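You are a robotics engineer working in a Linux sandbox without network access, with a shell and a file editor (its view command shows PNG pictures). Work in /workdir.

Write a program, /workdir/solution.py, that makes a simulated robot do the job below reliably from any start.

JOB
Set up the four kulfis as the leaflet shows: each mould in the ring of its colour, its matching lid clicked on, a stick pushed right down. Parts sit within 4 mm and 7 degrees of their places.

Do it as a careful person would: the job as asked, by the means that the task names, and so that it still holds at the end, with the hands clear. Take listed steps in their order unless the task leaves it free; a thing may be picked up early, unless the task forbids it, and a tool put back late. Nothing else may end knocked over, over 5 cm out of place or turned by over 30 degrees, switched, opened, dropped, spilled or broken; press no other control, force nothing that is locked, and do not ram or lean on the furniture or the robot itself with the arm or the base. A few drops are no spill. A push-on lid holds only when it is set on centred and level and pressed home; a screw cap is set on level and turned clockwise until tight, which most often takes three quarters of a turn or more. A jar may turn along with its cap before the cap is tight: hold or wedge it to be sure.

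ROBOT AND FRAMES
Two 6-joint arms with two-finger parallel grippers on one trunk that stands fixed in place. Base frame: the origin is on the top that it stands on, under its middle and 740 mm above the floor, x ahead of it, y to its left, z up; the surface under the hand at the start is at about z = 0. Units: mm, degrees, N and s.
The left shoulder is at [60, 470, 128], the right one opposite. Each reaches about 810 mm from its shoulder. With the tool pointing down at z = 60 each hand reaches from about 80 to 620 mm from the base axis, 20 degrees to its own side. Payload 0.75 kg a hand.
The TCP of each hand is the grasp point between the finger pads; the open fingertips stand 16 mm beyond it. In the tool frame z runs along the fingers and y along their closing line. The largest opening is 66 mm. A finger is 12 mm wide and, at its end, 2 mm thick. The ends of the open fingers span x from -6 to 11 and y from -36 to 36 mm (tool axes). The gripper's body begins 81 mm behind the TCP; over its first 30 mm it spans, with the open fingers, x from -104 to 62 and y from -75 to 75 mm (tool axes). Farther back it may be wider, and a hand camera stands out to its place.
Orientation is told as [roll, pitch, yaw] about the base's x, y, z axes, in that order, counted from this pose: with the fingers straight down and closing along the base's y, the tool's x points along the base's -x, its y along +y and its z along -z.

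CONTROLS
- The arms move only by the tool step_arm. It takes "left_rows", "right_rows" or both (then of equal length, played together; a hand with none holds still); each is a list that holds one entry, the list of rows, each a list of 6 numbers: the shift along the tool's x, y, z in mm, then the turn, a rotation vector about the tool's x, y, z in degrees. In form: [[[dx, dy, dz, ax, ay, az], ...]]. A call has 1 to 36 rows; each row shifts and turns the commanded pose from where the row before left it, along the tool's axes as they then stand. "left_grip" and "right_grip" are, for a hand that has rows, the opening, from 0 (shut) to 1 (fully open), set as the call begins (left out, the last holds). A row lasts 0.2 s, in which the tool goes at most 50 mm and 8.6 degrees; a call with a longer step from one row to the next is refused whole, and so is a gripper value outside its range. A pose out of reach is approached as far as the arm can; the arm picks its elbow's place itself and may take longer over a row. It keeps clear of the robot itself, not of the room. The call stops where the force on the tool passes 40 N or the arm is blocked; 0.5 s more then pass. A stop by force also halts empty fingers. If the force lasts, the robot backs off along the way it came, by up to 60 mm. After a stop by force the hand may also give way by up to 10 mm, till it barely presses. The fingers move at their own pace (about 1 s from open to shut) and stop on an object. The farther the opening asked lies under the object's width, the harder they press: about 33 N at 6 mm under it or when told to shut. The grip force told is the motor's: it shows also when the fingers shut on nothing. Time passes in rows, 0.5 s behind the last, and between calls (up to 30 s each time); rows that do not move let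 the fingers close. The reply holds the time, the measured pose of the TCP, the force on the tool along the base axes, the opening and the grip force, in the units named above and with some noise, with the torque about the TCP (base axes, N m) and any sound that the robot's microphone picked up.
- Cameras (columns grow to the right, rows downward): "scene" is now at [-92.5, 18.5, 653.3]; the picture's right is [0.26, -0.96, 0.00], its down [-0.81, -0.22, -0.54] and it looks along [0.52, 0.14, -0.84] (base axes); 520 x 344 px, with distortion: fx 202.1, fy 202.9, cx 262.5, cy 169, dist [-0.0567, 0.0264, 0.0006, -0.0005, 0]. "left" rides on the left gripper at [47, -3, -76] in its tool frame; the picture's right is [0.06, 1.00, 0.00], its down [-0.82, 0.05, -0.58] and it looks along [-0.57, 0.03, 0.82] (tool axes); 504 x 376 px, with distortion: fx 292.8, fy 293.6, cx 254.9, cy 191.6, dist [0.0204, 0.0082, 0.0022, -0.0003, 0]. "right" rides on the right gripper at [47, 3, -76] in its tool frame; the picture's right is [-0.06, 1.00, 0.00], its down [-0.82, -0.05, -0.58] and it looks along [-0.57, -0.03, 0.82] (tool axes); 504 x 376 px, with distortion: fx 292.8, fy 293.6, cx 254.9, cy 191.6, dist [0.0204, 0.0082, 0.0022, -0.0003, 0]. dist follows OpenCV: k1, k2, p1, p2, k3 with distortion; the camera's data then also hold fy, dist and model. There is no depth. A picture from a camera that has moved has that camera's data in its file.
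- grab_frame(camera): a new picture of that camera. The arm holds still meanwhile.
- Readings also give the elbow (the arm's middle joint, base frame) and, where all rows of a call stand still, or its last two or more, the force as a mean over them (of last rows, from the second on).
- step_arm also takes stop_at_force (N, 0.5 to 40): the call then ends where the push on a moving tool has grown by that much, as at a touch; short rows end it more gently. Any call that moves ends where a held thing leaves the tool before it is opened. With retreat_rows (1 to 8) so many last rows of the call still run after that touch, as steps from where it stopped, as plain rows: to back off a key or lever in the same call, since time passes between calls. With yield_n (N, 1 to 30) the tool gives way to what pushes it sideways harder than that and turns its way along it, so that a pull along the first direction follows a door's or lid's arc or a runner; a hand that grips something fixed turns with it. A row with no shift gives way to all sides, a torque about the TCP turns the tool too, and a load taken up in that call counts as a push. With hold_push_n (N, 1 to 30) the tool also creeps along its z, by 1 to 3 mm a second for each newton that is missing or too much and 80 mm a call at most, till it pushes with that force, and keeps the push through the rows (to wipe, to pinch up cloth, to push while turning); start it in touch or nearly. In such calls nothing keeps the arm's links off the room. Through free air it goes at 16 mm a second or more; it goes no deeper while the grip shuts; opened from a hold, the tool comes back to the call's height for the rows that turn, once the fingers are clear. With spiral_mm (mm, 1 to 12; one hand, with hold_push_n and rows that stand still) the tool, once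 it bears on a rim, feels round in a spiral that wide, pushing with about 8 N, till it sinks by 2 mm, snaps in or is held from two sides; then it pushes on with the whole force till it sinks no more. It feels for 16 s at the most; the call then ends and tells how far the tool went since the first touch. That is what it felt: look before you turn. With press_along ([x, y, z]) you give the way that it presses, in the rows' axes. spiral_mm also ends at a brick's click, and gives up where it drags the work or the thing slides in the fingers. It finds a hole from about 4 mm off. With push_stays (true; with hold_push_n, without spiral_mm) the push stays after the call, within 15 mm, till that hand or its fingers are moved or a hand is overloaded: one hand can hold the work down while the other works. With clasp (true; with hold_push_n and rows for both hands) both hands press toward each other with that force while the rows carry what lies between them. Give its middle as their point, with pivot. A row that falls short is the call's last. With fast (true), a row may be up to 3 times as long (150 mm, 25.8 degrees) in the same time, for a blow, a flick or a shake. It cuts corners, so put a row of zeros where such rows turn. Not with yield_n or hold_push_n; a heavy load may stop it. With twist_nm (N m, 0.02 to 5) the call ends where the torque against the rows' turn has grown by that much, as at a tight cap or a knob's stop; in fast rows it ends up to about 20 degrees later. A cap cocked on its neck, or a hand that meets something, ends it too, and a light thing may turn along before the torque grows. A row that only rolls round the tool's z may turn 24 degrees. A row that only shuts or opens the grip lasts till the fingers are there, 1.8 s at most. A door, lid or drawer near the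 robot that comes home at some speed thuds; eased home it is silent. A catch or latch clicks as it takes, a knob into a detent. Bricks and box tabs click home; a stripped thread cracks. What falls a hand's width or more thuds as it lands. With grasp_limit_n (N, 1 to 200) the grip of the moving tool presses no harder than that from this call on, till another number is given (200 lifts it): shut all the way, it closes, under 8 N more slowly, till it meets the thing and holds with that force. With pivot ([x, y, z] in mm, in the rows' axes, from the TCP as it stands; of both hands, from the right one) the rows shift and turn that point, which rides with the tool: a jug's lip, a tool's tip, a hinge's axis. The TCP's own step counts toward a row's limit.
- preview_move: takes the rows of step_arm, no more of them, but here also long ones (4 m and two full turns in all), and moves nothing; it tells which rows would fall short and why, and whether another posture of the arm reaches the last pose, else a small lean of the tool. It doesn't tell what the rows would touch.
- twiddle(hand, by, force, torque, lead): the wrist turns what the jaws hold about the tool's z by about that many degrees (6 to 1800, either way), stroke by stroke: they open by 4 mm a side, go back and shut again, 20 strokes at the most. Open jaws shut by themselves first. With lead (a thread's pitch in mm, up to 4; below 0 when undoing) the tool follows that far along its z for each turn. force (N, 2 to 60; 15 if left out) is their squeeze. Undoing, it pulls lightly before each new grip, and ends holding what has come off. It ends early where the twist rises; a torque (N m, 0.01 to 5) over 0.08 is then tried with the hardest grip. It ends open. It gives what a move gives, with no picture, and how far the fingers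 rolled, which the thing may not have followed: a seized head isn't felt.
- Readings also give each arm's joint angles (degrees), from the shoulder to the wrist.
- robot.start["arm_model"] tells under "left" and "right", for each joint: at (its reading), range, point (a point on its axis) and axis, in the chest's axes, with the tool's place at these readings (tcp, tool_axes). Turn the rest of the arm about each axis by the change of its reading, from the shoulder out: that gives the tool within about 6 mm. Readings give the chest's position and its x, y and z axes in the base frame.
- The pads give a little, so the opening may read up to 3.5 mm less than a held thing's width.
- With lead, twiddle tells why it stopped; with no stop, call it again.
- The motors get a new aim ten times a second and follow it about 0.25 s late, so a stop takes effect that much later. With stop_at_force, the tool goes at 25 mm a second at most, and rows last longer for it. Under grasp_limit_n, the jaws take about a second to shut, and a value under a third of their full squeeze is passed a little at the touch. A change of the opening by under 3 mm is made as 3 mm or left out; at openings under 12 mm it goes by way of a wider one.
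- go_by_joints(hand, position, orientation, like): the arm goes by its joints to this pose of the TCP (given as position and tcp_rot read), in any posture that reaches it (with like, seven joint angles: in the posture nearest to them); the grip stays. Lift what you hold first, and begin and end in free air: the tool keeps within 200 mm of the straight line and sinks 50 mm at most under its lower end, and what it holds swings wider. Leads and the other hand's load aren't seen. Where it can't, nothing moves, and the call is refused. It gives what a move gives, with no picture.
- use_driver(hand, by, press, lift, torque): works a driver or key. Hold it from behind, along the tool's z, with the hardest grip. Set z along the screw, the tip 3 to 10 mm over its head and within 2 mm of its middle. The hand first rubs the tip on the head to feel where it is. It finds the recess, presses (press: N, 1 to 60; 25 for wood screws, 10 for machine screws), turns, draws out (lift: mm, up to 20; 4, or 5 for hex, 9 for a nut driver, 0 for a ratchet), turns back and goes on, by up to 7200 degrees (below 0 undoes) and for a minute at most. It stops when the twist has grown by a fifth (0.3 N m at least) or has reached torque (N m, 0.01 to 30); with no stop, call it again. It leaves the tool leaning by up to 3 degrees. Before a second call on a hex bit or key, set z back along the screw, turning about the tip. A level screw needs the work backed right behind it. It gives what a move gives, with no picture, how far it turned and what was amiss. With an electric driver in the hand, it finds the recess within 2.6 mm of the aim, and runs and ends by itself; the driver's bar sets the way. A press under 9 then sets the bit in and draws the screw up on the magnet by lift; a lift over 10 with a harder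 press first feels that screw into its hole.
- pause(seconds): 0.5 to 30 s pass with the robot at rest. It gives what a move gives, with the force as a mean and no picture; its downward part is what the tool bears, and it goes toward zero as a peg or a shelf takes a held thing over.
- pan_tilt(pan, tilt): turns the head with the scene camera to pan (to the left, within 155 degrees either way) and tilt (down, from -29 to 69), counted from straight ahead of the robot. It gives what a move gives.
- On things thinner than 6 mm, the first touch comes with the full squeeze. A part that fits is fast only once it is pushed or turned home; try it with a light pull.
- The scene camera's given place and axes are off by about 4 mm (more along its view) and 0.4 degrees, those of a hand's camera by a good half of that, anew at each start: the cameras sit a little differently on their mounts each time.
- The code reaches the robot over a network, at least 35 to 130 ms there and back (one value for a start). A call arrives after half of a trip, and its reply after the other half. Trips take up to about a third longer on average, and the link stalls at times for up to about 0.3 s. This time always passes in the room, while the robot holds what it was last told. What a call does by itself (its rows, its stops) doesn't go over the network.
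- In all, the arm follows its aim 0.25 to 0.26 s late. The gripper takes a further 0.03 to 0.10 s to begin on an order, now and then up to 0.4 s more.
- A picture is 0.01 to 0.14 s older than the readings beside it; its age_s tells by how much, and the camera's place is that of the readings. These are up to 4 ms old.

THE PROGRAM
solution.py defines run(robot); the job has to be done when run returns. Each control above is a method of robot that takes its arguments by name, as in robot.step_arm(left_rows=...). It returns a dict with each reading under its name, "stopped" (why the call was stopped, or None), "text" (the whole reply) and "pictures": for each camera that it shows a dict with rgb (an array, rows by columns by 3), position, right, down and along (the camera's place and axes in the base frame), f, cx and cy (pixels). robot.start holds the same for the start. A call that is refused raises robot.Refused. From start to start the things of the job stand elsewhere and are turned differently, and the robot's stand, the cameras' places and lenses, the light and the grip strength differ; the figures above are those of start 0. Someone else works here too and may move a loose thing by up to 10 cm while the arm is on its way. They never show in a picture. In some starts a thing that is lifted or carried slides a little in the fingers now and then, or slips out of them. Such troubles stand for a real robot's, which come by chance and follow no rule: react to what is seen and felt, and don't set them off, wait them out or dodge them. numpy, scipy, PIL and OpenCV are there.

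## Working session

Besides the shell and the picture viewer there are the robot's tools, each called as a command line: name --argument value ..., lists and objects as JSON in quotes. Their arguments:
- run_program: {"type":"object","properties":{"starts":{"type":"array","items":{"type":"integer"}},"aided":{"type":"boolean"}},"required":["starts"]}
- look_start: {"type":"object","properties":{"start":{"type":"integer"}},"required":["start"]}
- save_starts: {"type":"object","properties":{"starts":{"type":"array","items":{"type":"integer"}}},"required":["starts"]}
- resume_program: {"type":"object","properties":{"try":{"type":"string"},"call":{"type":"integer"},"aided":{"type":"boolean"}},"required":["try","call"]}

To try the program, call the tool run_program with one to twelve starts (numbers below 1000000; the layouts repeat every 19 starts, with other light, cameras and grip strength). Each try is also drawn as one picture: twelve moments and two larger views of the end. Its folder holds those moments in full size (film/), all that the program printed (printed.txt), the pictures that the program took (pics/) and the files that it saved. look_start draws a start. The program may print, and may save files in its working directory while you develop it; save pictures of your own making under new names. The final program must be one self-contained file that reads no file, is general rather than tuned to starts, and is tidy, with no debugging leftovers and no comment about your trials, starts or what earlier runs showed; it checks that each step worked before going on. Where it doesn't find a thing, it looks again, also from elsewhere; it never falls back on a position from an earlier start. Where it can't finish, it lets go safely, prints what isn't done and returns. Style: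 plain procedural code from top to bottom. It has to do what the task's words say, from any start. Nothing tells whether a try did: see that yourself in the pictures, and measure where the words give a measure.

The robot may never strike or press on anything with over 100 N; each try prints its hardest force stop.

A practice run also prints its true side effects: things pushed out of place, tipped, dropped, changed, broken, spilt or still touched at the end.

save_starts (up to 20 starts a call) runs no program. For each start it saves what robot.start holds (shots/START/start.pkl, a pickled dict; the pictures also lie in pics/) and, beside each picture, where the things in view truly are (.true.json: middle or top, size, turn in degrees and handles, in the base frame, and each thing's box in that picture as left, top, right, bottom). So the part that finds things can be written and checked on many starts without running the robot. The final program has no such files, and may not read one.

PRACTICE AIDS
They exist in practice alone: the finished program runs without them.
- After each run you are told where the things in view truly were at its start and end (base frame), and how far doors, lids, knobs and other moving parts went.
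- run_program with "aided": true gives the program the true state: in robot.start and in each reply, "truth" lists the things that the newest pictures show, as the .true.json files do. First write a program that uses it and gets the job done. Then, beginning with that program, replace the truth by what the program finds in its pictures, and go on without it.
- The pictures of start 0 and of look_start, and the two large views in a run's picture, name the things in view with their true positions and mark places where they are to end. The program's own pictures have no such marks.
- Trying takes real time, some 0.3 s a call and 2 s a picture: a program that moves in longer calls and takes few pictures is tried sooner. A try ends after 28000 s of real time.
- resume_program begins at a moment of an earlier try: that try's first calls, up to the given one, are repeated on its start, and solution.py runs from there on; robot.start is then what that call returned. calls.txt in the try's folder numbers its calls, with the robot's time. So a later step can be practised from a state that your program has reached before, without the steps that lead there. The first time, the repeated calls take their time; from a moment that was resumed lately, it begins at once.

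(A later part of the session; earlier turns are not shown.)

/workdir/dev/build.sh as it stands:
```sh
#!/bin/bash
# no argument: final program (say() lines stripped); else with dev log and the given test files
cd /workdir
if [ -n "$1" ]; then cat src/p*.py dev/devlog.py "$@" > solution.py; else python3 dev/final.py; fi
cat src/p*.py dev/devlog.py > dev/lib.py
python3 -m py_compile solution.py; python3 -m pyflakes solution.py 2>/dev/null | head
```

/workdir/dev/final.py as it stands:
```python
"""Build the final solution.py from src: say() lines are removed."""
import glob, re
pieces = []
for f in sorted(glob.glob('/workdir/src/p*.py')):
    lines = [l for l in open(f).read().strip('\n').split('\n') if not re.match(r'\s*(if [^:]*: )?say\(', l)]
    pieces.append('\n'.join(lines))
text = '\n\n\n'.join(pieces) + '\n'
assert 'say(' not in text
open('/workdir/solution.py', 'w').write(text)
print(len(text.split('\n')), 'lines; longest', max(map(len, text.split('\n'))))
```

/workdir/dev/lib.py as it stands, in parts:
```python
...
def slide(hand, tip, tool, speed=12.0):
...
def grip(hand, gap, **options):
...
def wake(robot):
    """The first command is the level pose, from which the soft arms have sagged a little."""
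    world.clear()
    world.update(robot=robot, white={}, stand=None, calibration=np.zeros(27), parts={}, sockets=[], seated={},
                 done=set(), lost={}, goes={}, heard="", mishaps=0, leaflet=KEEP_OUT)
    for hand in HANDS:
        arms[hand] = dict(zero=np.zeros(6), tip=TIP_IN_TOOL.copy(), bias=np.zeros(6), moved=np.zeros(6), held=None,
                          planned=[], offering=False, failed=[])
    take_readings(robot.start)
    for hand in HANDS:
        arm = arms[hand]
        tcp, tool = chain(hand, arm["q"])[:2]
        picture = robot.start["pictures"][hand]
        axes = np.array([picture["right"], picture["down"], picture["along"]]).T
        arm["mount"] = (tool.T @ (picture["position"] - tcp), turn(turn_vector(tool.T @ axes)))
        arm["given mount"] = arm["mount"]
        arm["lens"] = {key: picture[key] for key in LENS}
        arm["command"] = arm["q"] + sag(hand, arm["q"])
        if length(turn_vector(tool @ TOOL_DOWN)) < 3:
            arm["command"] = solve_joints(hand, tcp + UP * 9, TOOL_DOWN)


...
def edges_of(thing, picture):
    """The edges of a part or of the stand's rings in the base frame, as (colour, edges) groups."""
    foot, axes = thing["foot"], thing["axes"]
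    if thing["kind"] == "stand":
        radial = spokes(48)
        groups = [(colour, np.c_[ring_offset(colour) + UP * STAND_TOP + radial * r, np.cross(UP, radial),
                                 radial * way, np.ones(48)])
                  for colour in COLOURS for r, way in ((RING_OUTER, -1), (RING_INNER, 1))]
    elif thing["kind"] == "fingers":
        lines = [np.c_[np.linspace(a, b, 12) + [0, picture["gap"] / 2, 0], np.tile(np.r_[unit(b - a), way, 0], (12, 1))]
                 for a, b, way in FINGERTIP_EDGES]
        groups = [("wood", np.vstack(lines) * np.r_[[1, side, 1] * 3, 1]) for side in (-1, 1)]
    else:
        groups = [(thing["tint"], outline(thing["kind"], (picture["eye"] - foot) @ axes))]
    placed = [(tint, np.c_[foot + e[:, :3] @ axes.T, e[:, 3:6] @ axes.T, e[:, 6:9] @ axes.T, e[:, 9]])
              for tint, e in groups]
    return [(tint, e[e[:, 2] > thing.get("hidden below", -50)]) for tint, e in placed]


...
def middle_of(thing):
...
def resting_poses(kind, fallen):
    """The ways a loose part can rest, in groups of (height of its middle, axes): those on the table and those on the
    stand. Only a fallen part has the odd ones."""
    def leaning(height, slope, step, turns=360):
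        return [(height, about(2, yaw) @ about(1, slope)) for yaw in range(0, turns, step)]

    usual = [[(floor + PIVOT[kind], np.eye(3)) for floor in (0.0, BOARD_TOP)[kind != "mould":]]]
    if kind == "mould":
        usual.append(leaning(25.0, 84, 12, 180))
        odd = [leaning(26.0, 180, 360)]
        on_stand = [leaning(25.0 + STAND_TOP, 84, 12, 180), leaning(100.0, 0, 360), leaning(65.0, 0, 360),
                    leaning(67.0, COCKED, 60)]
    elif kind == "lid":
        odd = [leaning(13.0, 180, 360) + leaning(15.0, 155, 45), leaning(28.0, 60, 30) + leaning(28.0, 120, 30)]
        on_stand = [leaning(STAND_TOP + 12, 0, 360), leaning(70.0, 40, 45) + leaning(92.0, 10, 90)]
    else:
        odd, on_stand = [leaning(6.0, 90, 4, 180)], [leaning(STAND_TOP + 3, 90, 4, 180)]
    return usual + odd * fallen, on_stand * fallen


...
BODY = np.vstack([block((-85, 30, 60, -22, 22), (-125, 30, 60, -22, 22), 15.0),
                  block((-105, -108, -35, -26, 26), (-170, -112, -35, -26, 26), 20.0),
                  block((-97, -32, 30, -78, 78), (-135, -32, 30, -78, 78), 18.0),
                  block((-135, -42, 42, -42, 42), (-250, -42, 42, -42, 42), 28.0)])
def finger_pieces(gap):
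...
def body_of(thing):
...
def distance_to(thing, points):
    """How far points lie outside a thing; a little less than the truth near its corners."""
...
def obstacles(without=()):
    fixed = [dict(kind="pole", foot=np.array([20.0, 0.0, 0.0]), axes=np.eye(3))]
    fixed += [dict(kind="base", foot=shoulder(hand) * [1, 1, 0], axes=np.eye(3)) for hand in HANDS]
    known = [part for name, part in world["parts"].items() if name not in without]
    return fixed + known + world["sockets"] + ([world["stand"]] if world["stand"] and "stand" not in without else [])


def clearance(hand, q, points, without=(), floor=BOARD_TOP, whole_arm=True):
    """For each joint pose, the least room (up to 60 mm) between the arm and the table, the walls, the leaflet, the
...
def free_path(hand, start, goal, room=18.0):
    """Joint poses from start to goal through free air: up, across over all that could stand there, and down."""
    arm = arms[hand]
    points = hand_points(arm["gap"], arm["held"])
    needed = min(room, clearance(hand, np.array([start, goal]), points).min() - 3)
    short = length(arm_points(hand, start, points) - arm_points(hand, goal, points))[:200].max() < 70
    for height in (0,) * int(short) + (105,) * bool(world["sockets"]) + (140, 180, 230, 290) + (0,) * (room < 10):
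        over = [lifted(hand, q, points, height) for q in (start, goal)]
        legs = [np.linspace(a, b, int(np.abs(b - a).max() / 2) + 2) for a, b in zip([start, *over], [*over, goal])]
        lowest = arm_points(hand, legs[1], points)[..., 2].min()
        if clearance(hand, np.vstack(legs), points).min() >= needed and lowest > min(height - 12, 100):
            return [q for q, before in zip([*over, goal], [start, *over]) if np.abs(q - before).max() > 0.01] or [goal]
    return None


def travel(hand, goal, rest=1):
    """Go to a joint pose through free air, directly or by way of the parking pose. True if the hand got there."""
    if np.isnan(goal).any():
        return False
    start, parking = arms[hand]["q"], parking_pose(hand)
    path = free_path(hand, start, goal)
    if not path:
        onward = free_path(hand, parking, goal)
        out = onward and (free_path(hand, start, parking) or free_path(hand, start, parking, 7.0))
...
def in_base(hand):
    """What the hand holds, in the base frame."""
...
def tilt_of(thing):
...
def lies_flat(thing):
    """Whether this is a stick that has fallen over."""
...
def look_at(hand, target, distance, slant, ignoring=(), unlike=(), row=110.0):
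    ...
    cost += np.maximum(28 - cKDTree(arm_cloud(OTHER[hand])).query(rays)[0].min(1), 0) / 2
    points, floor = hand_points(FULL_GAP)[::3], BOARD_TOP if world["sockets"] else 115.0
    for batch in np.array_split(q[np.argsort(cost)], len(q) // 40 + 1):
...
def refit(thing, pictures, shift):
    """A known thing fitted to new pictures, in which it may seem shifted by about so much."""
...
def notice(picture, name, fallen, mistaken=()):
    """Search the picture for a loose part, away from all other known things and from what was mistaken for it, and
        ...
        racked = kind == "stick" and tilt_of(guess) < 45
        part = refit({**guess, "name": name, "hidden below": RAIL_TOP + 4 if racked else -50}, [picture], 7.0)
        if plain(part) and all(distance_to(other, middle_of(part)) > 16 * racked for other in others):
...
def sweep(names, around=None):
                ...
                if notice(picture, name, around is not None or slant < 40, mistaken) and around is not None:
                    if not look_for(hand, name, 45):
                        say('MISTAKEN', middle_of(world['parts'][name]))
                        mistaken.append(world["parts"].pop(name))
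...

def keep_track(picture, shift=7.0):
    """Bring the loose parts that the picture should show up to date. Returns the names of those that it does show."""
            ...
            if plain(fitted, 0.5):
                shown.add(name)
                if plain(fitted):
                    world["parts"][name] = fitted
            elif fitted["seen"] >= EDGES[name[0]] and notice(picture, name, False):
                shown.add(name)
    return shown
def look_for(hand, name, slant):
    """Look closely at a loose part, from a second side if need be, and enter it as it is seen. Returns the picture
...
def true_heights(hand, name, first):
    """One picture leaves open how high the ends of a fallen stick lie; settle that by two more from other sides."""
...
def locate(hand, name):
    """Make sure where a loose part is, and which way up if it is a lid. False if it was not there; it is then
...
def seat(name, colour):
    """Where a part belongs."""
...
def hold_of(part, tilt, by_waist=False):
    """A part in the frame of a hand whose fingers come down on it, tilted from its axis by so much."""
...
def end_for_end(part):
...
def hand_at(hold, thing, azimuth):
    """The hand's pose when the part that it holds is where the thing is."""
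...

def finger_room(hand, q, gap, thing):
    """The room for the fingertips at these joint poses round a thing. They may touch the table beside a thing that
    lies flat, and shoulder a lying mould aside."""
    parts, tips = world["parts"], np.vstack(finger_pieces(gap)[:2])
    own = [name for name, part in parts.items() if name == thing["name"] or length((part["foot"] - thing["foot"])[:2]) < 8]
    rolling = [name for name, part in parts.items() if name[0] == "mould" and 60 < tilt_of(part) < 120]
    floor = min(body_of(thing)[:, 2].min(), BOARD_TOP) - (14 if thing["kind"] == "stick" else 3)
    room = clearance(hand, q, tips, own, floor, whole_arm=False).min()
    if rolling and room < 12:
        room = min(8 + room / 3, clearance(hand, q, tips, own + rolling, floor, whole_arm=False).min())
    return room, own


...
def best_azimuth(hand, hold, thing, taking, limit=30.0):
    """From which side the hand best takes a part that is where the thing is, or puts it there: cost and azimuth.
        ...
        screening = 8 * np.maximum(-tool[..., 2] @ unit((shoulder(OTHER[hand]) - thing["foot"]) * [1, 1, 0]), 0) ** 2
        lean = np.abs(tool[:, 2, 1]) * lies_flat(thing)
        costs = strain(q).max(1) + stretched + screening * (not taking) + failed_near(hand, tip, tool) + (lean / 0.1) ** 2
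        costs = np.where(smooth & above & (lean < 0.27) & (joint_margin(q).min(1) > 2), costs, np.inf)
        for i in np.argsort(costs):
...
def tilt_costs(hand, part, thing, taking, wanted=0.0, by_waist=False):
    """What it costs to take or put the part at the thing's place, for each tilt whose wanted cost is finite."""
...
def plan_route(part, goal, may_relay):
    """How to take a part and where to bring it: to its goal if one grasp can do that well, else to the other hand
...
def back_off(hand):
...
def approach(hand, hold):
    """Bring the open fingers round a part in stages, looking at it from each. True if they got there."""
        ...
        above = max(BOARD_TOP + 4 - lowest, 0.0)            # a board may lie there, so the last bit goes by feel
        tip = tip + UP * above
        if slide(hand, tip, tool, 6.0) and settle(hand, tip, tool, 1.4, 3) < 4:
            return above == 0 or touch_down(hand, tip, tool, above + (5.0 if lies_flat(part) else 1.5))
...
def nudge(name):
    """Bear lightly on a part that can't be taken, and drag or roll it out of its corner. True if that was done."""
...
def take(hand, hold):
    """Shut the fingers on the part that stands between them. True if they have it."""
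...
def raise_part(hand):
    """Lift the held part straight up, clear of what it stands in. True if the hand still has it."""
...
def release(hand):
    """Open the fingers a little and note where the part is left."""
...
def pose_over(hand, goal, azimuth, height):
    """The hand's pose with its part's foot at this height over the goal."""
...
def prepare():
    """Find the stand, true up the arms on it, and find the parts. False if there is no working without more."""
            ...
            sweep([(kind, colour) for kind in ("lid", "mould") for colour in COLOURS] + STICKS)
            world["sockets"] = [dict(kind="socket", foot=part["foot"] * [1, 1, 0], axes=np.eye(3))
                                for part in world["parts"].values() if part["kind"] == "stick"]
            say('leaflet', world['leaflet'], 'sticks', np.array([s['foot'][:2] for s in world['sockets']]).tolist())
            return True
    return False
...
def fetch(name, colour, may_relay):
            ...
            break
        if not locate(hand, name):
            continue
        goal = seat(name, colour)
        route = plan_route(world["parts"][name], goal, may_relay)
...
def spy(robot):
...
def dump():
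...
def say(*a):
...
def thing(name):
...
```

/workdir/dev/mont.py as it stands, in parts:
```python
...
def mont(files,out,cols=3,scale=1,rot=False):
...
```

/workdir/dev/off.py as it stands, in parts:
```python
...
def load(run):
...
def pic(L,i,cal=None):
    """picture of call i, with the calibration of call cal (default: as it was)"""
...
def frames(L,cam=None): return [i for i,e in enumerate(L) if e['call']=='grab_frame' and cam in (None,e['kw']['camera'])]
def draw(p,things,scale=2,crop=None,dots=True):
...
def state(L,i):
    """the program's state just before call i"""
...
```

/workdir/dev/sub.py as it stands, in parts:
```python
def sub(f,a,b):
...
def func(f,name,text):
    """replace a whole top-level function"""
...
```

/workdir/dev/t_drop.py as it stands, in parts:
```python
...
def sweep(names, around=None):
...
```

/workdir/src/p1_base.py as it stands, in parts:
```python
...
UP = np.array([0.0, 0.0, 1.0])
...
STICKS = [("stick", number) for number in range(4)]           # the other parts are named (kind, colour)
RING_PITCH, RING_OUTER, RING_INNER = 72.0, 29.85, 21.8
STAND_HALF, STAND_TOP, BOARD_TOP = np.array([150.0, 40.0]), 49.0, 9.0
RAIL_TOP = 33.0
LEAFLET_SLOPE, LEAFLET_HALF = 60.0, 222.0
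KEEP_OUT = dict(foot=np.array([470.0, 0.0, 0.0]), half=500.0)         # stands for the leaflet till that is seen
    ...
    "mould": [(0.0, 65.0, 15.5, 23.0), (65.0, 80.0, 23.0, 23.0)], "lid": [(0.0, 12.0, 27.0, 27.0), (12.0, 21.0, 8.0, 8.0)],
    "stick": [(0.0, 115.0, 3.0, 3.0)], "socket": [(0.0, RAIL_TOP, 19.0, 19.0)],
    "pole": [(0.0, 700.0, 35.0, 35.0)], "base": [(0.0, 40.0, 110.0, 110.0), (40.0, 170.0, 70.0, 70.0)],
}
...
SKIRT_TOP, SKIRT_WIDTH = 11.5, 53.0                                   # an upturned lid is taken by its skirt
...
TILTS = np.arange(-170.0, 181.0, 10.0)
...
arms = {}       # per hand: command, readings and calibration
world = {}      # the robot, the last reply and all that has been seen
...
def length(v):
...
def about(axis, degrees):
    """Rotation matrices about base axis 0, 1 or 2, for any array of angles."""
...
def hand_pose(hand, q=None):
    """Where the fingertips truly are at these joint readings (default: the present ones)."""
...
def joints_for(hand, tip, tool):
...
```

```bash
cd /workdir; ./py - <<'E'
from sub import *
sub('p1','''STAND_HALF, STAND_TOP, BOARD_TOP = np.array([150.0, 40.0]), 49.0, 9.0
RAIL_TOP = 33.0
''','''STAND_TOP, RACK_TOP, BOARD_TOP = 49.0, 33.0, 9.0
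BOXES = {"stand": (150.0, 40.0, STAND_TOP), "rack": (81.0, 16.0, RACK_TOP)}           # half length, half width, top
''')
sub('p1','''    "stick": [(0.0, 115.0, 3.0, 3.0)], "socket": [(0.0, RAIL_TOP, 19.0, 19.0)],
''','''    "stick": [(0.0, 115.0, 3.0, 3.0)],
''')
sub('p6','RAIL_TOP + 4','RACK_TOP + 4')
sub('p2','parts={}, sockets=[], seated={}','parts={}, rack=None, seated={}')
sub('p4','''    if thing["kind"] == "stand":
        return np.maximum((np.abs(p[..., :2]) - STAND_HALF).max(-1), z - STAND_TOP)
''','''    if thing["kind"] in BOXES:
        return (np.abs(p) - BOXES[thing["kind"]]).max(-1)
''')
sub('p4','''    return fixed + known + world["sockets"] + ([world["stand"]] if world["stand"] and "stand" not in without else [])
''','''    return fixed + known + [world[name] for name in BOXES if world[name] and name not in without]
''')
sub('p4','bool(world["sockets"])','bool(world["rack"])')
sub('p6','BOARD_TOP if world["sockets"] else','BOARD_TOP if world["rack"] else')
sub('p9','''            world["sockets"] = [dict(kind="socket", foot=part["foot"] * [1, 1, 0], axes=np.eye(3))
                                for part in world["parts"].values() if part["kind"] == "stick"]
            say('leaflet', world['leaflet'], 'sticks', np.array([s['foot'][:2] for s in world['sockets']]).tolist())
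''','''            place_rack()
            say('leaflet', world['leaflet'], 'rack', world['rack'])
''')
sub('p6','''def keep_track(picture''','''def place_rack():
    """The rack lies under the row of sticks. It follows them for as long as all four stand in it."""
    feet = np.array([part["foot"] * [1, 1, 0] for name, part in world["parts"].items()
                     if name[0] == "stick" and tilt_of(part) < 20 and name not in world["seated"]])
    if len(feet) > (3 if world["rack"] else 1):
        x, y, _ = np.linalg.svd(feet - feet.mean(0))[2][0]
        world["rack"] = dict(kind="rack", foot=feet.mean(0), axes=about(2, np.degrees(np.arctan2(y, x))))


def keep_track(picture''')
sub('p6','''                shown.add(name)
    return shown
''','''                shown.add(name)
    if world["rack"]:
        place_rack()
    return shown
''')
func('p6','locate','''def examine(hand, name):
    """Make sure where a loose part is: which way up if it is a lid, how high if it is a fallen stick. False if it is
    not there."""
    picture = look_for(hand, name, 45)
    part = world["parts"][name]
    if picture and name[0] == "lid":
        turned = dict(part, foot=part["foot"] + part["axes"][:, 2] * SKIRT_TOP, axes=part["axes"] * [-1, 1, -1])
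        ways = [part, refit(turned, [picture], 7.0)]
        say('  ways', [(round(tilt_of(w)), round(w['support'], 2), w['seen']) for w in ways])
        world["parts"][name] = max(ways, key=lambda way: way["support"] + 0.11 * (tilt_of(way) > 90))
    elif picture and lies_flat(part):
        true_heights(hand, name, picture)
    return picture is not None''')
sub('p6','''                    if not look_for(hand, name, 45):
''','''                    if not examine(hand, name):
''')
sub('p9','''        if not locate(hand, name):
            continue
''','''        if not examine(hand, name):
            sweep([name], middle_of(world["parts"].pop(name)))
            continue
''')
sub('p3','''        odd, on_stand = [leaning(6.0, 90, 4, 180)], [leaning(STAND_TOP + 3, 90, 4, 180)]
''','''        odd = [leaning(6.0, 90, 4, 180), leaning(22.0, 72, 6) + leaning(36.0, 55, 6)]
        on_stand = [leaning(STAND_TOP + 3, 90, 4, 180)]
''')
func('p7','finger_room','''def finger_room(hand, q, gap, thing):
    """The room for the fingertips at these joint poses round a thing, and the things that they are meant to be near.
    They may touch the table beside a fallen stick, and at a pinch shoulder a lying mould or the rack aside."""
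    parts, tips = world["parts"], np.vstack(finger_pieces(gap)[:2])
    own = [name for name, part in parts.items() if name == thing["name"] or length((part["foot"] - thing["foot"])[:2]) < 8]
    floor = min(body_of(thing)[:, 2].min(), BOARD_TOP) - (14 if thing["kind"] == "stick" else 3)
    room = clearance(hand, q, tips, own, floor, whole_arm=False).min()
    rolling = [name for name, part in parts.items() if name[0] == "mould" and 60 < tilt_of(part) < 120]
    for yielding, share in (rolling, 1 / 3), (["rack"] * int(lies_flat(thing)), 0.6):
        if yielding and room < 12:
            room = max(room, min(8 + room * share, clearance(hand, q, tips, own + yielding, floor, whole_arm=False).min()))
    return room, own''')
sub('p7','''(lean / 0.1) ** 2''','''(lean / 0.12) ** 2''')
sub('p7','''(lean < 0.27)''','''(lean < 0.42)''')
E
dev/build.sh dev/t_drop.py; ./py - <<'E'
from off import *
import time
def fix():
    world['rack']=None; world.pop('sockets',None)
    keep=world['parts']; world['parts']=dict(L[first]['parts']); seated=world['seated']; world['seated']={}; place_rack(); world['parts']=keep; world['seated']=seated
for run,first,cases in (('runs/027_start26/log.pkl',586,((715,('stick',2)),(788,('stick',0)),(975,('stick',2)))),):
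  L=load(run)
  for call,name in cases:
    state(L,call+1); fix()
    part=world['parts'][name]
    if call==715: part=world['parts'][name]=dict(part,foot=part['foot']+[4,0,0])
    print(world['rack']['foot'],distance_to(world['rack'],body_of(part)).min())
    t=time.time(); r=plan_route(part,seat(name,'brown'),True); print(time.time()-t)
    if r: 
        c,az=best_azimuth(r['hand'],r['hold'],r['part'],True); tip,tool=hand_at(r['hold'],r['part'],az); print(c,tip,tool[:,2],tool[:,1])
L=load('runs/027_start31/log.pkl'); first=523
for i in (644,646,654,656,658,660):
    state(L,i); fix(); p=pic(L,i); world['parts'].pop(('stick',0),None); t=time.time()
    ok=notice(p,('stick',0),True); s=world['parts'].get(('stick',0))
    print(i,ok,round(time.time()-t,1),s and (s['foot'].round(),end_for_end(s)['foot'].round(),round(s['support'],2),s['seen']))
E
```

```text
[ 447.06 -202.45    0.  ] 0.8605518268518395
#-1 t0 route ('stick', 2) [ 427.3  -248.2    12.27] tilt 90 16.5 right 80  seat None
3.682358503341675
10.69712605043282 [ 424.   -149.31    6.97] [ 0.14 -0.16 -0.98] [0.99 0.04 0.13]
[ 447.06 -202.45    0.  ] 11.81624517917058
#-1 t0 route ('stick', 0) [ 405.45 -149.66   14.73] tilt 90 inf left 170  seat None
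3.303467273712158
[ 447.06 -202.45    0.  ] 2.9399328771405386
#-1 t0 route ('stick', 2) [ 425.21 -243.75   11.98] tilt 90 11.8 right -70  seat None
3.276590347290039
6.629692047248379 [ 425.13 -227.34    6.48] [-0.    0.35 -0.94] [ 1.  0. -0.]
644 False 1.1 None
646 True 1.1 (array([ 491., -126.,   -4.]), array([406., -86.,  62.]), np.float64(0.81), 84)
654 True 1.0 (array([436., -20.,   0.]), array([ 452., -128.,   36.]), np.float64(0.9), 51)
656 True 0.8 (array([443., -32.,   0.]), array([ 454., -141.,   36.]), np.float64(0.95), 84)
658 True 0.8 (array([442., -31.,   0.]), array([ 455., -139.,   36.]), np.float64(0.92), 84)
660 True 0.8 (array([452., -64.,  -4.]), array([ 451., -158.,   62.]), np.float64(0.93), 83)
```

```bash
cd /workdir; ./py - <<'E'
from sub import *
sub('p6','''world["rack"] = dict(kind="rack", foot=feet.mean(0),''','''world["rack"] = dict(kind="rack", foot=np.median(feet, 0),''')
func('p7','finger_room','''def slope_by_rack(thing, tip, tool):
    """The slope for the closing line: a fallen stick that hugs the rack is taken leaning, so that one finger slides
    down the rack's side and behind it. Zero for all else."""
    if not (lies_flat(thing) and world["rack"]):
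        return 0.0
    room = [distance_to(world["rack"], tip + side * 6 * tool[..., 1]) for side in (-1, 1)]
    return 0.38 * np.sign(room[0] - room[1]) * (np.minimum(*room) < 5) * (np.abs(room[0] - room[1]) > 7)


def finger_room(hand, q, gap, thing):
    """The room for the fingertips at these joint poses round a thing, and the parts that they are meant to be near.
    They may touch the table beside a fallen stick, and shoulder a lying mould aside."""
    parts, tips = world["parts"], np.vstack(finger_pieces(gap)[:2])
    own = [name for name, part in parts.items() if name == thing["name"] or length((part["foot"] - thing["foot"])[:2]) < 8]
    touched = own + ["rack"] * bool(slope_by_rack(thing, *hand_pose(hand, q[0])))
    rolling = [name for name, part in parts.items() if name[0] == "mould" and 60 < tilt_of(part) < 120]
    floor = min(body_of(thing)[:, 2].min(), BOARD_TOP) - (14 if thing["kind"] == "stick" else 3)
    room = clearance(hand, q, tips, touched, floor, whole_arm=False).min()
    if rolling and room < 12:
        room = min(8 + room / 3, clearance(hand, q, tips, touched + rolling, floor, whole_arm=False).min())
    return room, own''')
sub('p7','''(lean / 0.12) ** 2''','''(lean / 0.1) ** 2''')
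sub('p7','''(lean < 0.42)''','''(lean < 0.27)''')
sub('p7','''        lean = np.abs(tool[:, 2, 1]) * lies_flat(thing)
''','''        slope = slope_by_rack(thing, tip, tool)
        lean = np.abs(tool[:, 2, 1] - slope) * lies_flat(thing) + 0.2 * np.abs(slope)
''')
sub('p7','''(lean / 0.1) ** 2''','''(lean / 0.1) ** 2 + 15 * np.abs(slope)''')
sub('p7',''' * lies_flat(thing) + 0.2 * np.abs(slope)''',''' * lies_flat(thing)''')
sub('p8','''        tip = tip + UP * above
''','''        tip = tip + UP * above - tool[:, 1] * [1, 1, 0] * 13 * slope_by_rack(part, tip, tool)
''')
E
cat dev/t_resume.py
```

```text
# dev test: go on from a moment of an earlier try with one part
TESTS = [('015_start18', 142, ('mould', 'green'), 'green'), ('015_start3', 260, ('mould', 'pink'), 'pink'), ('015_start17', 236, ('mould', 'yellow'), 'yellow'),
         ('015_start6', 243, ('mould', 'pink'), 'pink'), ('015_start12', 201, ('mould', 'yellow'), 'yellow'), ('015_start15', 359, ('lid', 'green'), 'green'),
         ('015_start1', 482, ('stick', 2), 'brown'), ('015_start1', 507, ('stick', 3), 'pink'), ('015_start18', 369, ('stick', 3), 'brown'), ('015_start15', 515, ('stick', 0), 'yellow')]
def run(robot):
    def time_of(run, call): return float(open(f'/workdir/runs/{run}/calls.txt').read().split('\n')[call - 1].split()[1])
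    run_, call, name, colour = min(TESTS, key=lambda t: abs(time_of(t[0], t[1]) - robot.start['time']))
    restore(robot, run_, call); world['reply'] = dict(time=0)
    say('RESUME', run_, call)
    for h in HANDS: holding(h)
    try:
        for _ in range(4):
            if deliver(name, colour, True): print('delivered'); break
    finally: dump()
```

```bash
cd /workdir; cat > dev/t_rack.py <<'E'

# dev test: a stick is dropped beside the rack again and again
def grab(name):
    for _ in range(4):
        if name not in world['parts'] and not sweep([name], world['lost'].pop(name, world['rack']['foot'])): return False
        if not examine('right', name):
            world['lost'][name] = middle_of(world['parts'].pop(name)); continue
        part = world['parts'][name]
        ends = [part, end_for_end(part)] if lies_flat(part) else [part]
        want = (TILTS / 50) ** 2 if not lies_flat(part) and name != LAST else ((np.abs(TILTS) - 60) / 40) ** 2
        cs = [want + tilt_costs('right', e, e, True) for e in ends]
        k = int(np.argmin([c.min() for c in cs]))
        if cs[k].min() == np.inf:
            say('noroute'); nudge(name); continue
        world['parts'][name] = ends[k]; hold = hold_of(ends[k], TILTS[cs[k].argmin()])
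        az = best_azimuth('right', hold, ends[k], True)[1]; tip, tool = hand_at(hold, ends[k], az)
        if lies_flat(part): say('TRY', TILTS[cs[k].argmin()], 'slope', slope_by_rack(part, tip, tool), round(tool[2, 1], 2), 'room', distance_to(world['rack'], tip).round(1),
                                'true', [(t['centre'], t['tilt'], t['yaw']) for t in world['truth'] if 'stick' in t['name'] and t['centre'][0] > 330])
        if approach('right', hold) and take('right', hold) and raise_part('right'): return True
    return False
def run(robot):
    global LAST
    robot = spy(robot); wake(robot); rng = np.random.default_rng(1); LAST = STICKS[3]
    try:
        prepare()
        rack = world['rack']
        near = [n for n, p in world['parts'].items() if n[0] == 'lid' and distance_to(rack, p['foot']) < 70]
        for k, name in enumerate(near + STICKS[:3]):
            if grab(name):
                stop = dict(in_base('right'), foot=np.array([170., -60. - 65 * k, 30]), axes=np.eye(3))
                tip, tool = hand_pose('right'); travel('right', joints_for('right', stop['foot'] - tool @ arms['right']['held']['foot'], tool))
                grip('right', 66); arms['right']['held'] = None; back_off('right')
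                world['parts'][name] = dict(stop, foot=stop['foot'] * [1, 1, 0] + [0, 0, -500]); world['seated'][name] = 'x'
        for k in range(6):
            if not grab(LAST): say('FAILED'); break
            if k: say('RECOVERED')
            if k == 5: break
            rack = world['rack']; out = rack['axes'][:, 1] * np.sign(-rack['axes'][0, 1]) * (-1 if k == 3 else 1)
            best = (np.inf,)
            for yaw in (0, 180):
                axes = rack['axes'] @ about(2, yaw + rng.normal() * 2) @ about(1, 90)
                stop = dict(in_base('right'), axes=axes, foot=rack['foot'] + out * 18 + UP * 42 - axes[:, 2] * 57.5)
                c, az = best_azimuth('right', arms['right']['held'], stop, False)
                if c < best[0]: best = (c, az, stop)
            if best[0] == np.inf: say('no drop pose'); break
            travel('right', joints_for('right', *pose_over('right', best[2], best[1], 80)))
            slide('right', *pose_over('right', best[2], best[1], 42))
            release('right'); tip, tool = hand_pose('right'); slide('right', tip + UP * 50, tool)
            world['lost'][LAST] = middle_of(world['parts'].pop(LAST)); arms['right']['failed'] = []
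    finally: dump()
E
dev/build.sh dev/t_rack.py
```

```text
(no output)
```

run_program --starts '[26,23,20]' --aided true

```text
start 26: the program ran to its end; ended at 223 s after 120 calls; force stops 0; side effects: kulfi stick1 is still touched; picture: runs/028_start26/film.png
truly, at the start (base frame, mm): kulfi stand middle [308.0, -4.0, 25.0], turned 163.0 degrees; mango mould middle [288.0, 412.0, 49.0], turned 79.0 degrees; bamboo stick middle [440.0, -145.0, 67.0], turned -90.0 degrees; pistachio mould middle [335.0, 269.0, 49.0], turned 81.0 degrees; bamboo stick middle [440.0, -185.0, 67.0], turned -90.0 degrees; rose mould middle [269.0, 330.0, 49.0], turned 92.0 degrees; bamboo stick middle [440.0, -225.0, 67.0], turned -90.0 degrees; chocolate mould middle [426.0, 397.0, 49.0], turned -67.0 degrees; bamboo stick middle [440.0, -265.0, 67.0], turned -90.0 degrees; yellow mould lid middle [266.0, -252.0, 20.0], turned -90.0 degrees; green mould lid middle [391.0, -144.0, 20.0], turned -78.0 degrees; pink mould lid middle [266.0, -158.0, 20.0], turned -90.0 degrees; brown mould lid middle [354.0, -252.0, 20.0], turned -90.0 degrees; stick board middle [345.0, -205.0, 17.0], turned -90.0 degrees; kulfi leaflet middle [589.0, 99.0, 133.0], turned -92.0 degrees; yellow t-shirt middle [283.0, -541.0, 32.0], its own corners (two of the hem, then the upper outer ends) [[204.0, -545.0, 1.0], [276.0, -537.0, 1.0], [332.0, -639.0, 1.0], [228.0, -464.0, 1.0]], the middle of its top edge [367.0, -564.0, 5.0], 21% lying open
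truly, at the end (base frame, mm): kulfi stand middle [308.0, -4.0, 25.0], turned 163.0 degrees; mango mould middle [288.0, 412.0, 49.0], turned 79.0 degrees; bamboo stick middle [440.0, -147.0, 106.0], turned -90.0 degrees; pistachio mould middle [335.0, 269.0, 49.0], turned 81.0 degrees; bamboo stick middle [165.0, -324.0, 3.0], turned -3.0 degrees; rose mould middle [269.0, 330.0, 49.0], turned 92.0 degrees; bamboo stick middle [163.0, -248.0, 3.0], turned -7.0 degrees; chocolate mould middle [426.0, 397.0, 49.0], turned -67.0 degrees; bamboo stick middle [190.0, -171.0, 3.0], turned -153.0 degrees; yellow mould lid middle [266.0, -252.0, 20.0], turned -90.0 degrees; green mould lid middle [170.0, -62.0, 11.0], turned -79.0 degrees; pink mould lid middle [266.0, -158.0, 20.0], turned -90.0 degrees; brown mould lid middle [354.0, -252.0, 20.0], turned -90.0 degrees; stick board middle [345.0, -205.0, 17.0], turned -90.0 degrees; kulfi leaflet middle [589.0, 99.0, 133.0], turned -92.0 degrees; mould board middle [351.0, 357.0, 5.0], turned -88.0 degrees

start 23: the program ran to its end; ended at 247 s after 136 calls; force stops 0; side effects: kulfi stick1 is still touched; picture: runs/028_start23/film.png
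truly, at the start (base frame, mm): kulfi stand middle [310.0, 95.0, 25.0], turned 111.0 degrees; mango mould middle [218.0, 487.0, 40.0], turned 58.0 degrees; bamboo stick middle [440.0, -145.0, 67.0], turned -90.0 degrees; pistachio mould middle [418.0, 364.0, 49.0], turned 151.0 degrees; bamboo stick middle [440.0, -185.0, 67.0], turned -90.0 degrees; rose mould middle [301.0, 384.0, 49.0], turned 138.0 degrees; bamboo stick middle [440.0, -225.0, 67.0], turned -90.0 degrees; chocolate mould middle [352.0, 466.0, 49.0], turned 14.0 degrees; bamboo stick middle [440.0, -265.0, 67.0], turned -90.0 degrees; yellow mould lid middle [248.0, -271.0, 20.0], turned -4.0 degrees; green mould lid middle [379.0, -136.0, 20.0], turned -132.0 degrees; pink mould lid middle [266.0, -158.0, 20.0], turned -90.0 degrees; brown mould lid middle [384.0, -260.0, 20.0], turned -95.0 degrees; stick board middle [345.0, -205.0, 17.0], turned -90.0 degrees; kulfi leaflet middle [583.0, 26.0, 133.0], turned -90.0 degrees; mould board middle [334.0, 378.0, 5.0], turned -90.0 degrees
truly, at the end (base frame, mm): kulfi stand middle [310.0, 95.0, 25.0], turned 111.0 degrees; mango mould middle [218.0, 487.0, 40.0], turned 58.0 degrees; bamboo stick middle [442.0, -145.0, 106.0], turned -94.0 degrees; pistachio mould middle [418.0, 364.0, 49.0], turned 151.0 degrees; bamboo stick middle [442.0, -186.0, 67.0], turned -103.0 degrees; rose mould middle [301.0, 384.0, 49.0], turned 138.0 degrees; bamboo stick middle [188.0, -317.0, 3.0], turned -169.0 degrees; chocolate mould middle [352.0, 466.0, 49.0], turned 14.0 degrees; bamboo stick middle [165.0, -259.0, 3.0], turned -28.0 degrees; yellow mould lid middle [248.0, -271.0, 20.0], turned -4.0 degrees; green mould lid middle [169.0, -62.0,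 11.0], turned -130.0 degrees; pink mould lid middle [266.0, -158.0, 20.0], turned -90.0 degrees; brown mould lid middle [170.0, -129.0, 11.0], turned -96.0 degrees; stick board middle [345.0, -205.0, 17.0], turned -90.0 degrees; kulfi leaflet middle [583.0, 26.0, 133.0], turned -90.0 degrees; mould board middle [334.0, 378.0, 5.0], turned -90.0 degrees

start 20: the program ran to its end; ended at 361 s after 198 calls; force stops 0; side effects: none; picture: runs/028_start20/film.png
truly, at the start (base frame, mm): kulfi stand middle [381.0, 185.0, 25.0], turned 130.0 degrees; mango mould middle [394.0, 509.0, 49.0], turned -51.0 degrees; bamboo stick middle [490.0, -45.0, 67.0], turned -90.0 degrees; pistachio mould middle [465.0, 421.0, 49.0], turned -61.0 degrees; bamboo stick middle [490.0, -85.0, 67.0], turned -90.0 degrees; rose mould middle [314.0, 490.0, 49.0], turned 137.0 degrees; bamboo stick middle [490.0, -125.0, 67.0], turned -90.0 degrees; chocolate mould middle [477.0, 564.0, 49.0], turned -163.0 degrees; bamboo stick middle [490.0, -165.0, 67.0], turned -90.0 degrees; yellow mould lid middle [305.0, -195.0, 20.0], turned -69.0 degrees; green mould lid middle [413.0, -5.0, 19.0], turned -137.0 degrees; pink mould lid middle [316.0, -58.0, 20.0], turned -90.0 degrees; brown mould lid middle [404.0, -152.0, 20.0], turned -90.0 degrees; stick board middle [395.0, -105.0, 17.0], turned -90.0 degrees; kulfi leaflet middle [630.0, 180.0, 133.0], turned -90.0 degrees; mould board middle [393.0, 488.0, 5.0], turned -97.0 degrees
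truly, at the end (base frame, mm): kulfi stand middle [381.0, 185.0, 25.0], turned 130.0 degrees; mango mould middle [394.0, 509.0, 49.0], turned -51.0 degrees; bamboo stick middle [134.0, -299.0, 3.0], turned -46.0 degrees; pistachio mould middle [465.0, 421.0, 49.0], turned -61.0 degrees; bamboo stick middle [450.0, -134.0, 12.0], turned 7.0 degrees; rose mould middle [314.0, 490.0, 49.0], turned 137.0 degrees; bamboo stick middle [135.0, -243.0, 3.0], turned -39.0 degrees; chocolate mould middle [477.0, 564.0, 49.0], turned -163.0 degrees; bamboo stick middle [219.0, -131.0, 8.0], turned -99.0 degrees; yellow mould lid middle [291.0, -208.0, 20.0], turned -72.0 degrees; green mould lid middle [184.0, -59.0, 11.0], turned -158.0 degrees; pink mould lid middle [310.0, -72.0, 20.0], turned -93.0 degrees; brown mould lid middle [393.0, -170.0, 20.0], turned -93.0 degrees; stick board middle [386.0, -123.0, 17.0], turned -93.0 degrees; kulfi leaflet middle [630.0, 180.0, 133.0], turned -90.0 degrees; yellow t-shirt middle [333.0, -441.0, 32.0], its own corners (two of the hem, then the upper outer ends) [[254.0, -445.0, 1.0], [326.0, -437.0, 1.0], [382.0, -539.0, 1.0], [278.0, -364.0, 1.0]], the middle of its top edge [417.0, -464.0, 5.0], 21% lying open
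```

```bash
cd /workdir; for r in runs/028*; do echo $r; grep "TRY\|RECOV\|FAILED\|noroute\|MISSED\|NO APP\|no drop\|nudge\|stopped" $r/log.txt | cut -c1-200; done
```

```text
runs/028_start20
   !! #67 step_arm stopped in row 15 (right hand): the held thing left the tool; the commanded pose is now the measured one {'stopped in row 15 (right hand)': 'the held thing left the tool; the comman
   !! #113 step_arm stopped in row 3 (right hand): the arm was blocked (upper arm on something outside); the commanded pose is now the measured one {'the right upper arm leant on something, up to 30 N
#181 t327 noroute
#182 t331 nudge ('stick', 3) ('left', array([454.03, -42.71,  15.12]), array([ 0.25, -0.43, -0.87]), array([-0.5 , -0.87,  0.  ]))
#198 t361 FAILED
runs/028_start23
#136 t247 no drop pose
runs/028_start26
#120 t223 no drop pose
```

```bash
cd /workdir; grep -v "pick look\|touch" runs/028_start20/log.txt | cut -c1-420 | tail -22; ./py - <<'E'
from off import *
L=load('runs/028_start20/log.pkl')
for i in range(110,116):
    r=L[i]['r']; print(i,L[i]['call'],r.get('right_position'),r.get('right_joint angles'),r.get('right_elbow'),r.get('right_force'))
last=None
for i,e in enumerate(L):
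    for t in e['r'].get('truth',[]):
        if t['name']=='stick board':
            if last is None or length(np.array(t['centre'])-last)>2: print(i,t['centre'])
            last=np.array(t['centre'])
E
```

```text
#52 t113 leaflet {'foot': array([525.93, 179.39,   0.  ]), 'half': 222.0} rack {'kind': 'rack', 'foot': array([ 483.54, -106.33,    0.  ]), 'axes': array([[ 0.03,  1.  ,  0.  ],
       [-1.  ,  0.03,  0.  ],
       [ 0.  ,  0.  ,  1.  ]])}
#54 t116   ways [(20, np.float64(0.88), 135), (161, np.float64(0.6), 164)]
#65 t128   gripped 14.8 [1.71 0.   2.47]
   !! #67 step_arm stopped in row 15 (right hand): the held thing left the tool; the commanded pose is now the measured one {'stopped in row 15 (right hand)': 'the held thing left the tool; the commanded pose is now the measured one'}
#79 t150   gripped 4.5 [ 0.86  0.   -0.32]
#93 t172   gripped 4.5 [-5.04  0.   -4.81]
#109 t194   gripped 4.5 [0.03 0.   0.19]
   !! #113 step_arm stopped in row 3 (right hand): the arm was blocked (upper arm on something outside); the commanded pose is now the measured one {'the right upper arm leant on something, up to 30 N': '', 'stopped in row 3 (right hand)': 'the arm was blocked (upper arm on something outside); the commanded pose is now the measured one'}
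   !! #114 step_arm None {'the right upper arm leant on something, up to 36 N': ''}
   !! #115 step_arm None {'the right upper arm leant on something, up to 44 N': ''}
#126 t222   gripped 4.5 [-0.52  0.   -0.79]
#144 t262   heights [(array([ 468.92, -167.9 ,    6.87]), array([455.86, -53.64,   6.44]), np.float64(0.33), 239), (array([ 463.95, -168.92,   12.42]), array([450.63, -54.7 ,  12.69]), np.float64(0.53), 239)]
#158 t286   heights [(array([ 483.06, -164.32,  -10.81]), array([467.57, -50.39,  -8.55]), np.float64(0.33), 249), (array([ 464.71, -177.95,   10.87]), array([451.62, -63.71,  12.26]), np.float64(0.43), 232)]
#173 t310   heights [(array([ 463.35, -170.78,   13.1 ]), array([449.68, -56.6 ,  12.72]), np.float64(0.5), 165), (array([ 462.88, -169.32,   13.29]), array([448.77, -55.19,  12.93]), np.float64(0.62), 165)]
#181 t327   heights [(array([439.38, -52.87,  -8.99]), array([ 485.02, -132.97,   59.75]), np.float64(0.27), 249), (array([444.51,  -3.98,  12.14]), array([ 458.31, -118.14,   12.08]), np.float64(0.32), 246)]
#181 t327 noroute
#182 t331 nudge ('stick', 3) ('left', array([454.03, -42.71,  15.12]), array([ 0.25, -0.43, -0.87]), array([-0.5 , -0.87,  0.  ]))
#193 t350   dragged [-12.21 -35.08  -2.09] F [-2.2  6.6  2.7]
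#198 t361 FAILED
110 step_arm [486.7, -44.6, 161.5] [48.6, 31.6, 0.0, 62.0, -13.1, 58.4, 33.2] [198.0, -314.1, 352.1] [1.0, 0.4, -2.2]
111 step_arm [169.1, -255.2, 141.1] [83.5, -32.7, 0.0, 141.9, -30.0, 57.2, 77.3] [47.0, -581.2, 413.1] [0.3, 1.1, 1.0]
112 step_arm [170.2, -256.6, 140.7] [83.0, -32.7, 0.0, 141.9, -29.8, 57.4, 76.8] [46.0, -581.0, 412.9] [-0.1, 0.6, 0.5]
113 step_arm [170.5, -258.5, 147.5] [83.4, -33.3, 0.0, 140.9, -29.8, 59.4, 77.1] [47.0, -584.0, 412.0] [0.3, 0.8, 1.4]
114 step_arm [172.0, -255.0, 182.1] [83.4, -33.3, 0.0, 133.9, -28.0, 67.0, 71.5] [47.0, -584.0, 412.0] [0.6, 6.7, -3.1]
115 step_arm [427.4, -113.3, 150.4] [47.8, 16.5, 0.0, 86.3, -11.5, 54.9, 28.1] [156.0, -364.9, 399.0] [-3.6, -2.6, 0.5]
0 [395.0, -105.0, 17.0]
193 [386.0, -123.0, 17.0]
```

View /workdir/runs/028_start20/film.png

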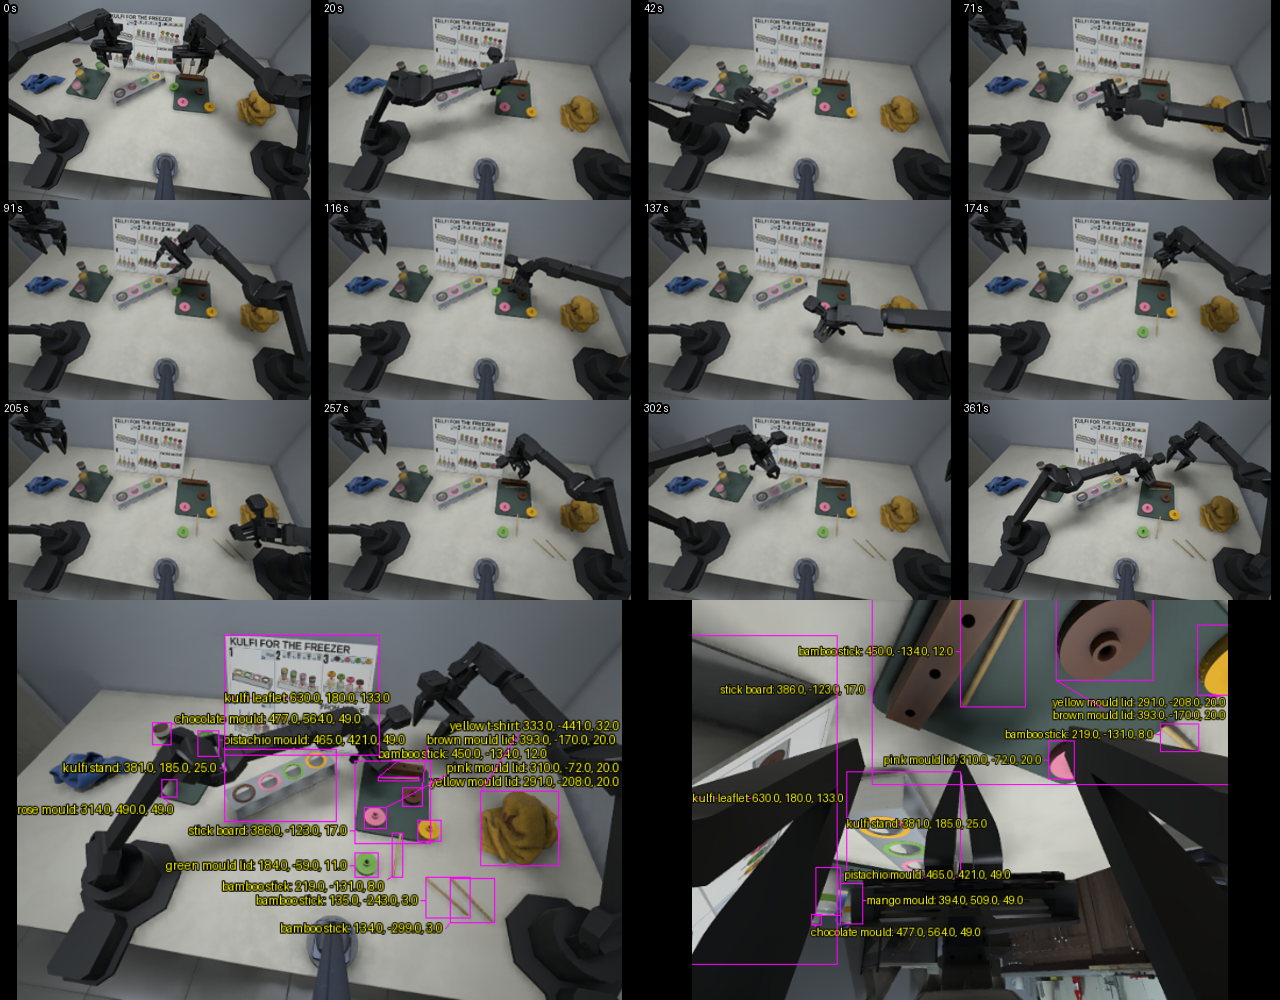

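```bash
cd /workdir; ./py - <<'E'
from sub import *
sub('p4','''    if np.isnan(goal).any():
        return False
    start, parking''','''    if np.isnan(goal).any() or clearance(hand, goal[None], BODY)[0] < -10:
        return False
    start, parking''')
from off import *
L=load('runs/028_start20/log.pkl')
ims=[]
for i in frames(L):
    if 140<=i<=181:
        state(L,i); p=pic(L,i)
        axes=about(2,97)@about(1,90); tt=dict(name=('stick',3),kind='stick',tint='wood',axes=axes,foot=np.array([463.5,-169,12.5]))
        f=refit(tt,[p],7.0)
        print(i,p['camera'],p['eye'].round(),f['foot'].round(),round(f['support'],2),f['seen'])
        if p['eye'][2]<230: ims.append(draw(p,[f],1.4,100))
mont(ims[:15],'v/a.png',5,1)
E
```

```text
140 right [ 357. -189.  145.] [ 463. -169.   13.] 0.54 83
142 right [ 481. -138.  194.] [ 464. -170.   12.] 0.53 73
144 right [320. -48. 119.] [ 465. -169.   12.] 0.53 83
146 right [319. -56. 149.] [ 464. -169.   12.] 0.52 84
148 right [ 347. -192.  152.] [ 463. -169.   13.] 0.54 83
150 right [ 296. -233.  281.] [ 463. -169.   13.] 0.64 83
152 right [ 263. -255.  282.] [ 464. -169.   13.] 0.64 83
154 right [ 353. -193.  144.] [ 464. -169.   13.] 0.53 83
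156 right [428. -86. 192.] [ 464. -169.   12.] 0.52 77
158 right [ 533. -241.  129.] [ 465. -171.   13.] 0.45 84
160 right [ 517. -234.  155.] [ 465. -171.   13.] 0.54 83
162 right [ 375. -227.  151.] [ 464. -168.   13.] 0.53 83
164 right [ 336. -277.  285.] [ 463. -169.   13.] 0.7 84
166 right [ 304. -291.  285.] [ 464. -168.   13.] 0.55 84
169 left [272. 236. 284.] [ 463. -172.   12.] 1.0 84
171 left [373.   4. 146.] [ 463. -171.   12.] 0.71 83
173 left [ 283. -122.  101.] [ 468. -169.   13.] 0.5 82
175 right [ 407. -255.  154.] [ 463. -168.   13.] 0.55 83
177 right [ 544. -234.  156.] [ 465. -171.   13.] 0.47 83
179 right [ 420. -157.  218.] [ 464. -169.   12.] 0.54 82
181 right [192. -71. 377.] [ 464. -165.   12.] 0.74 82
```

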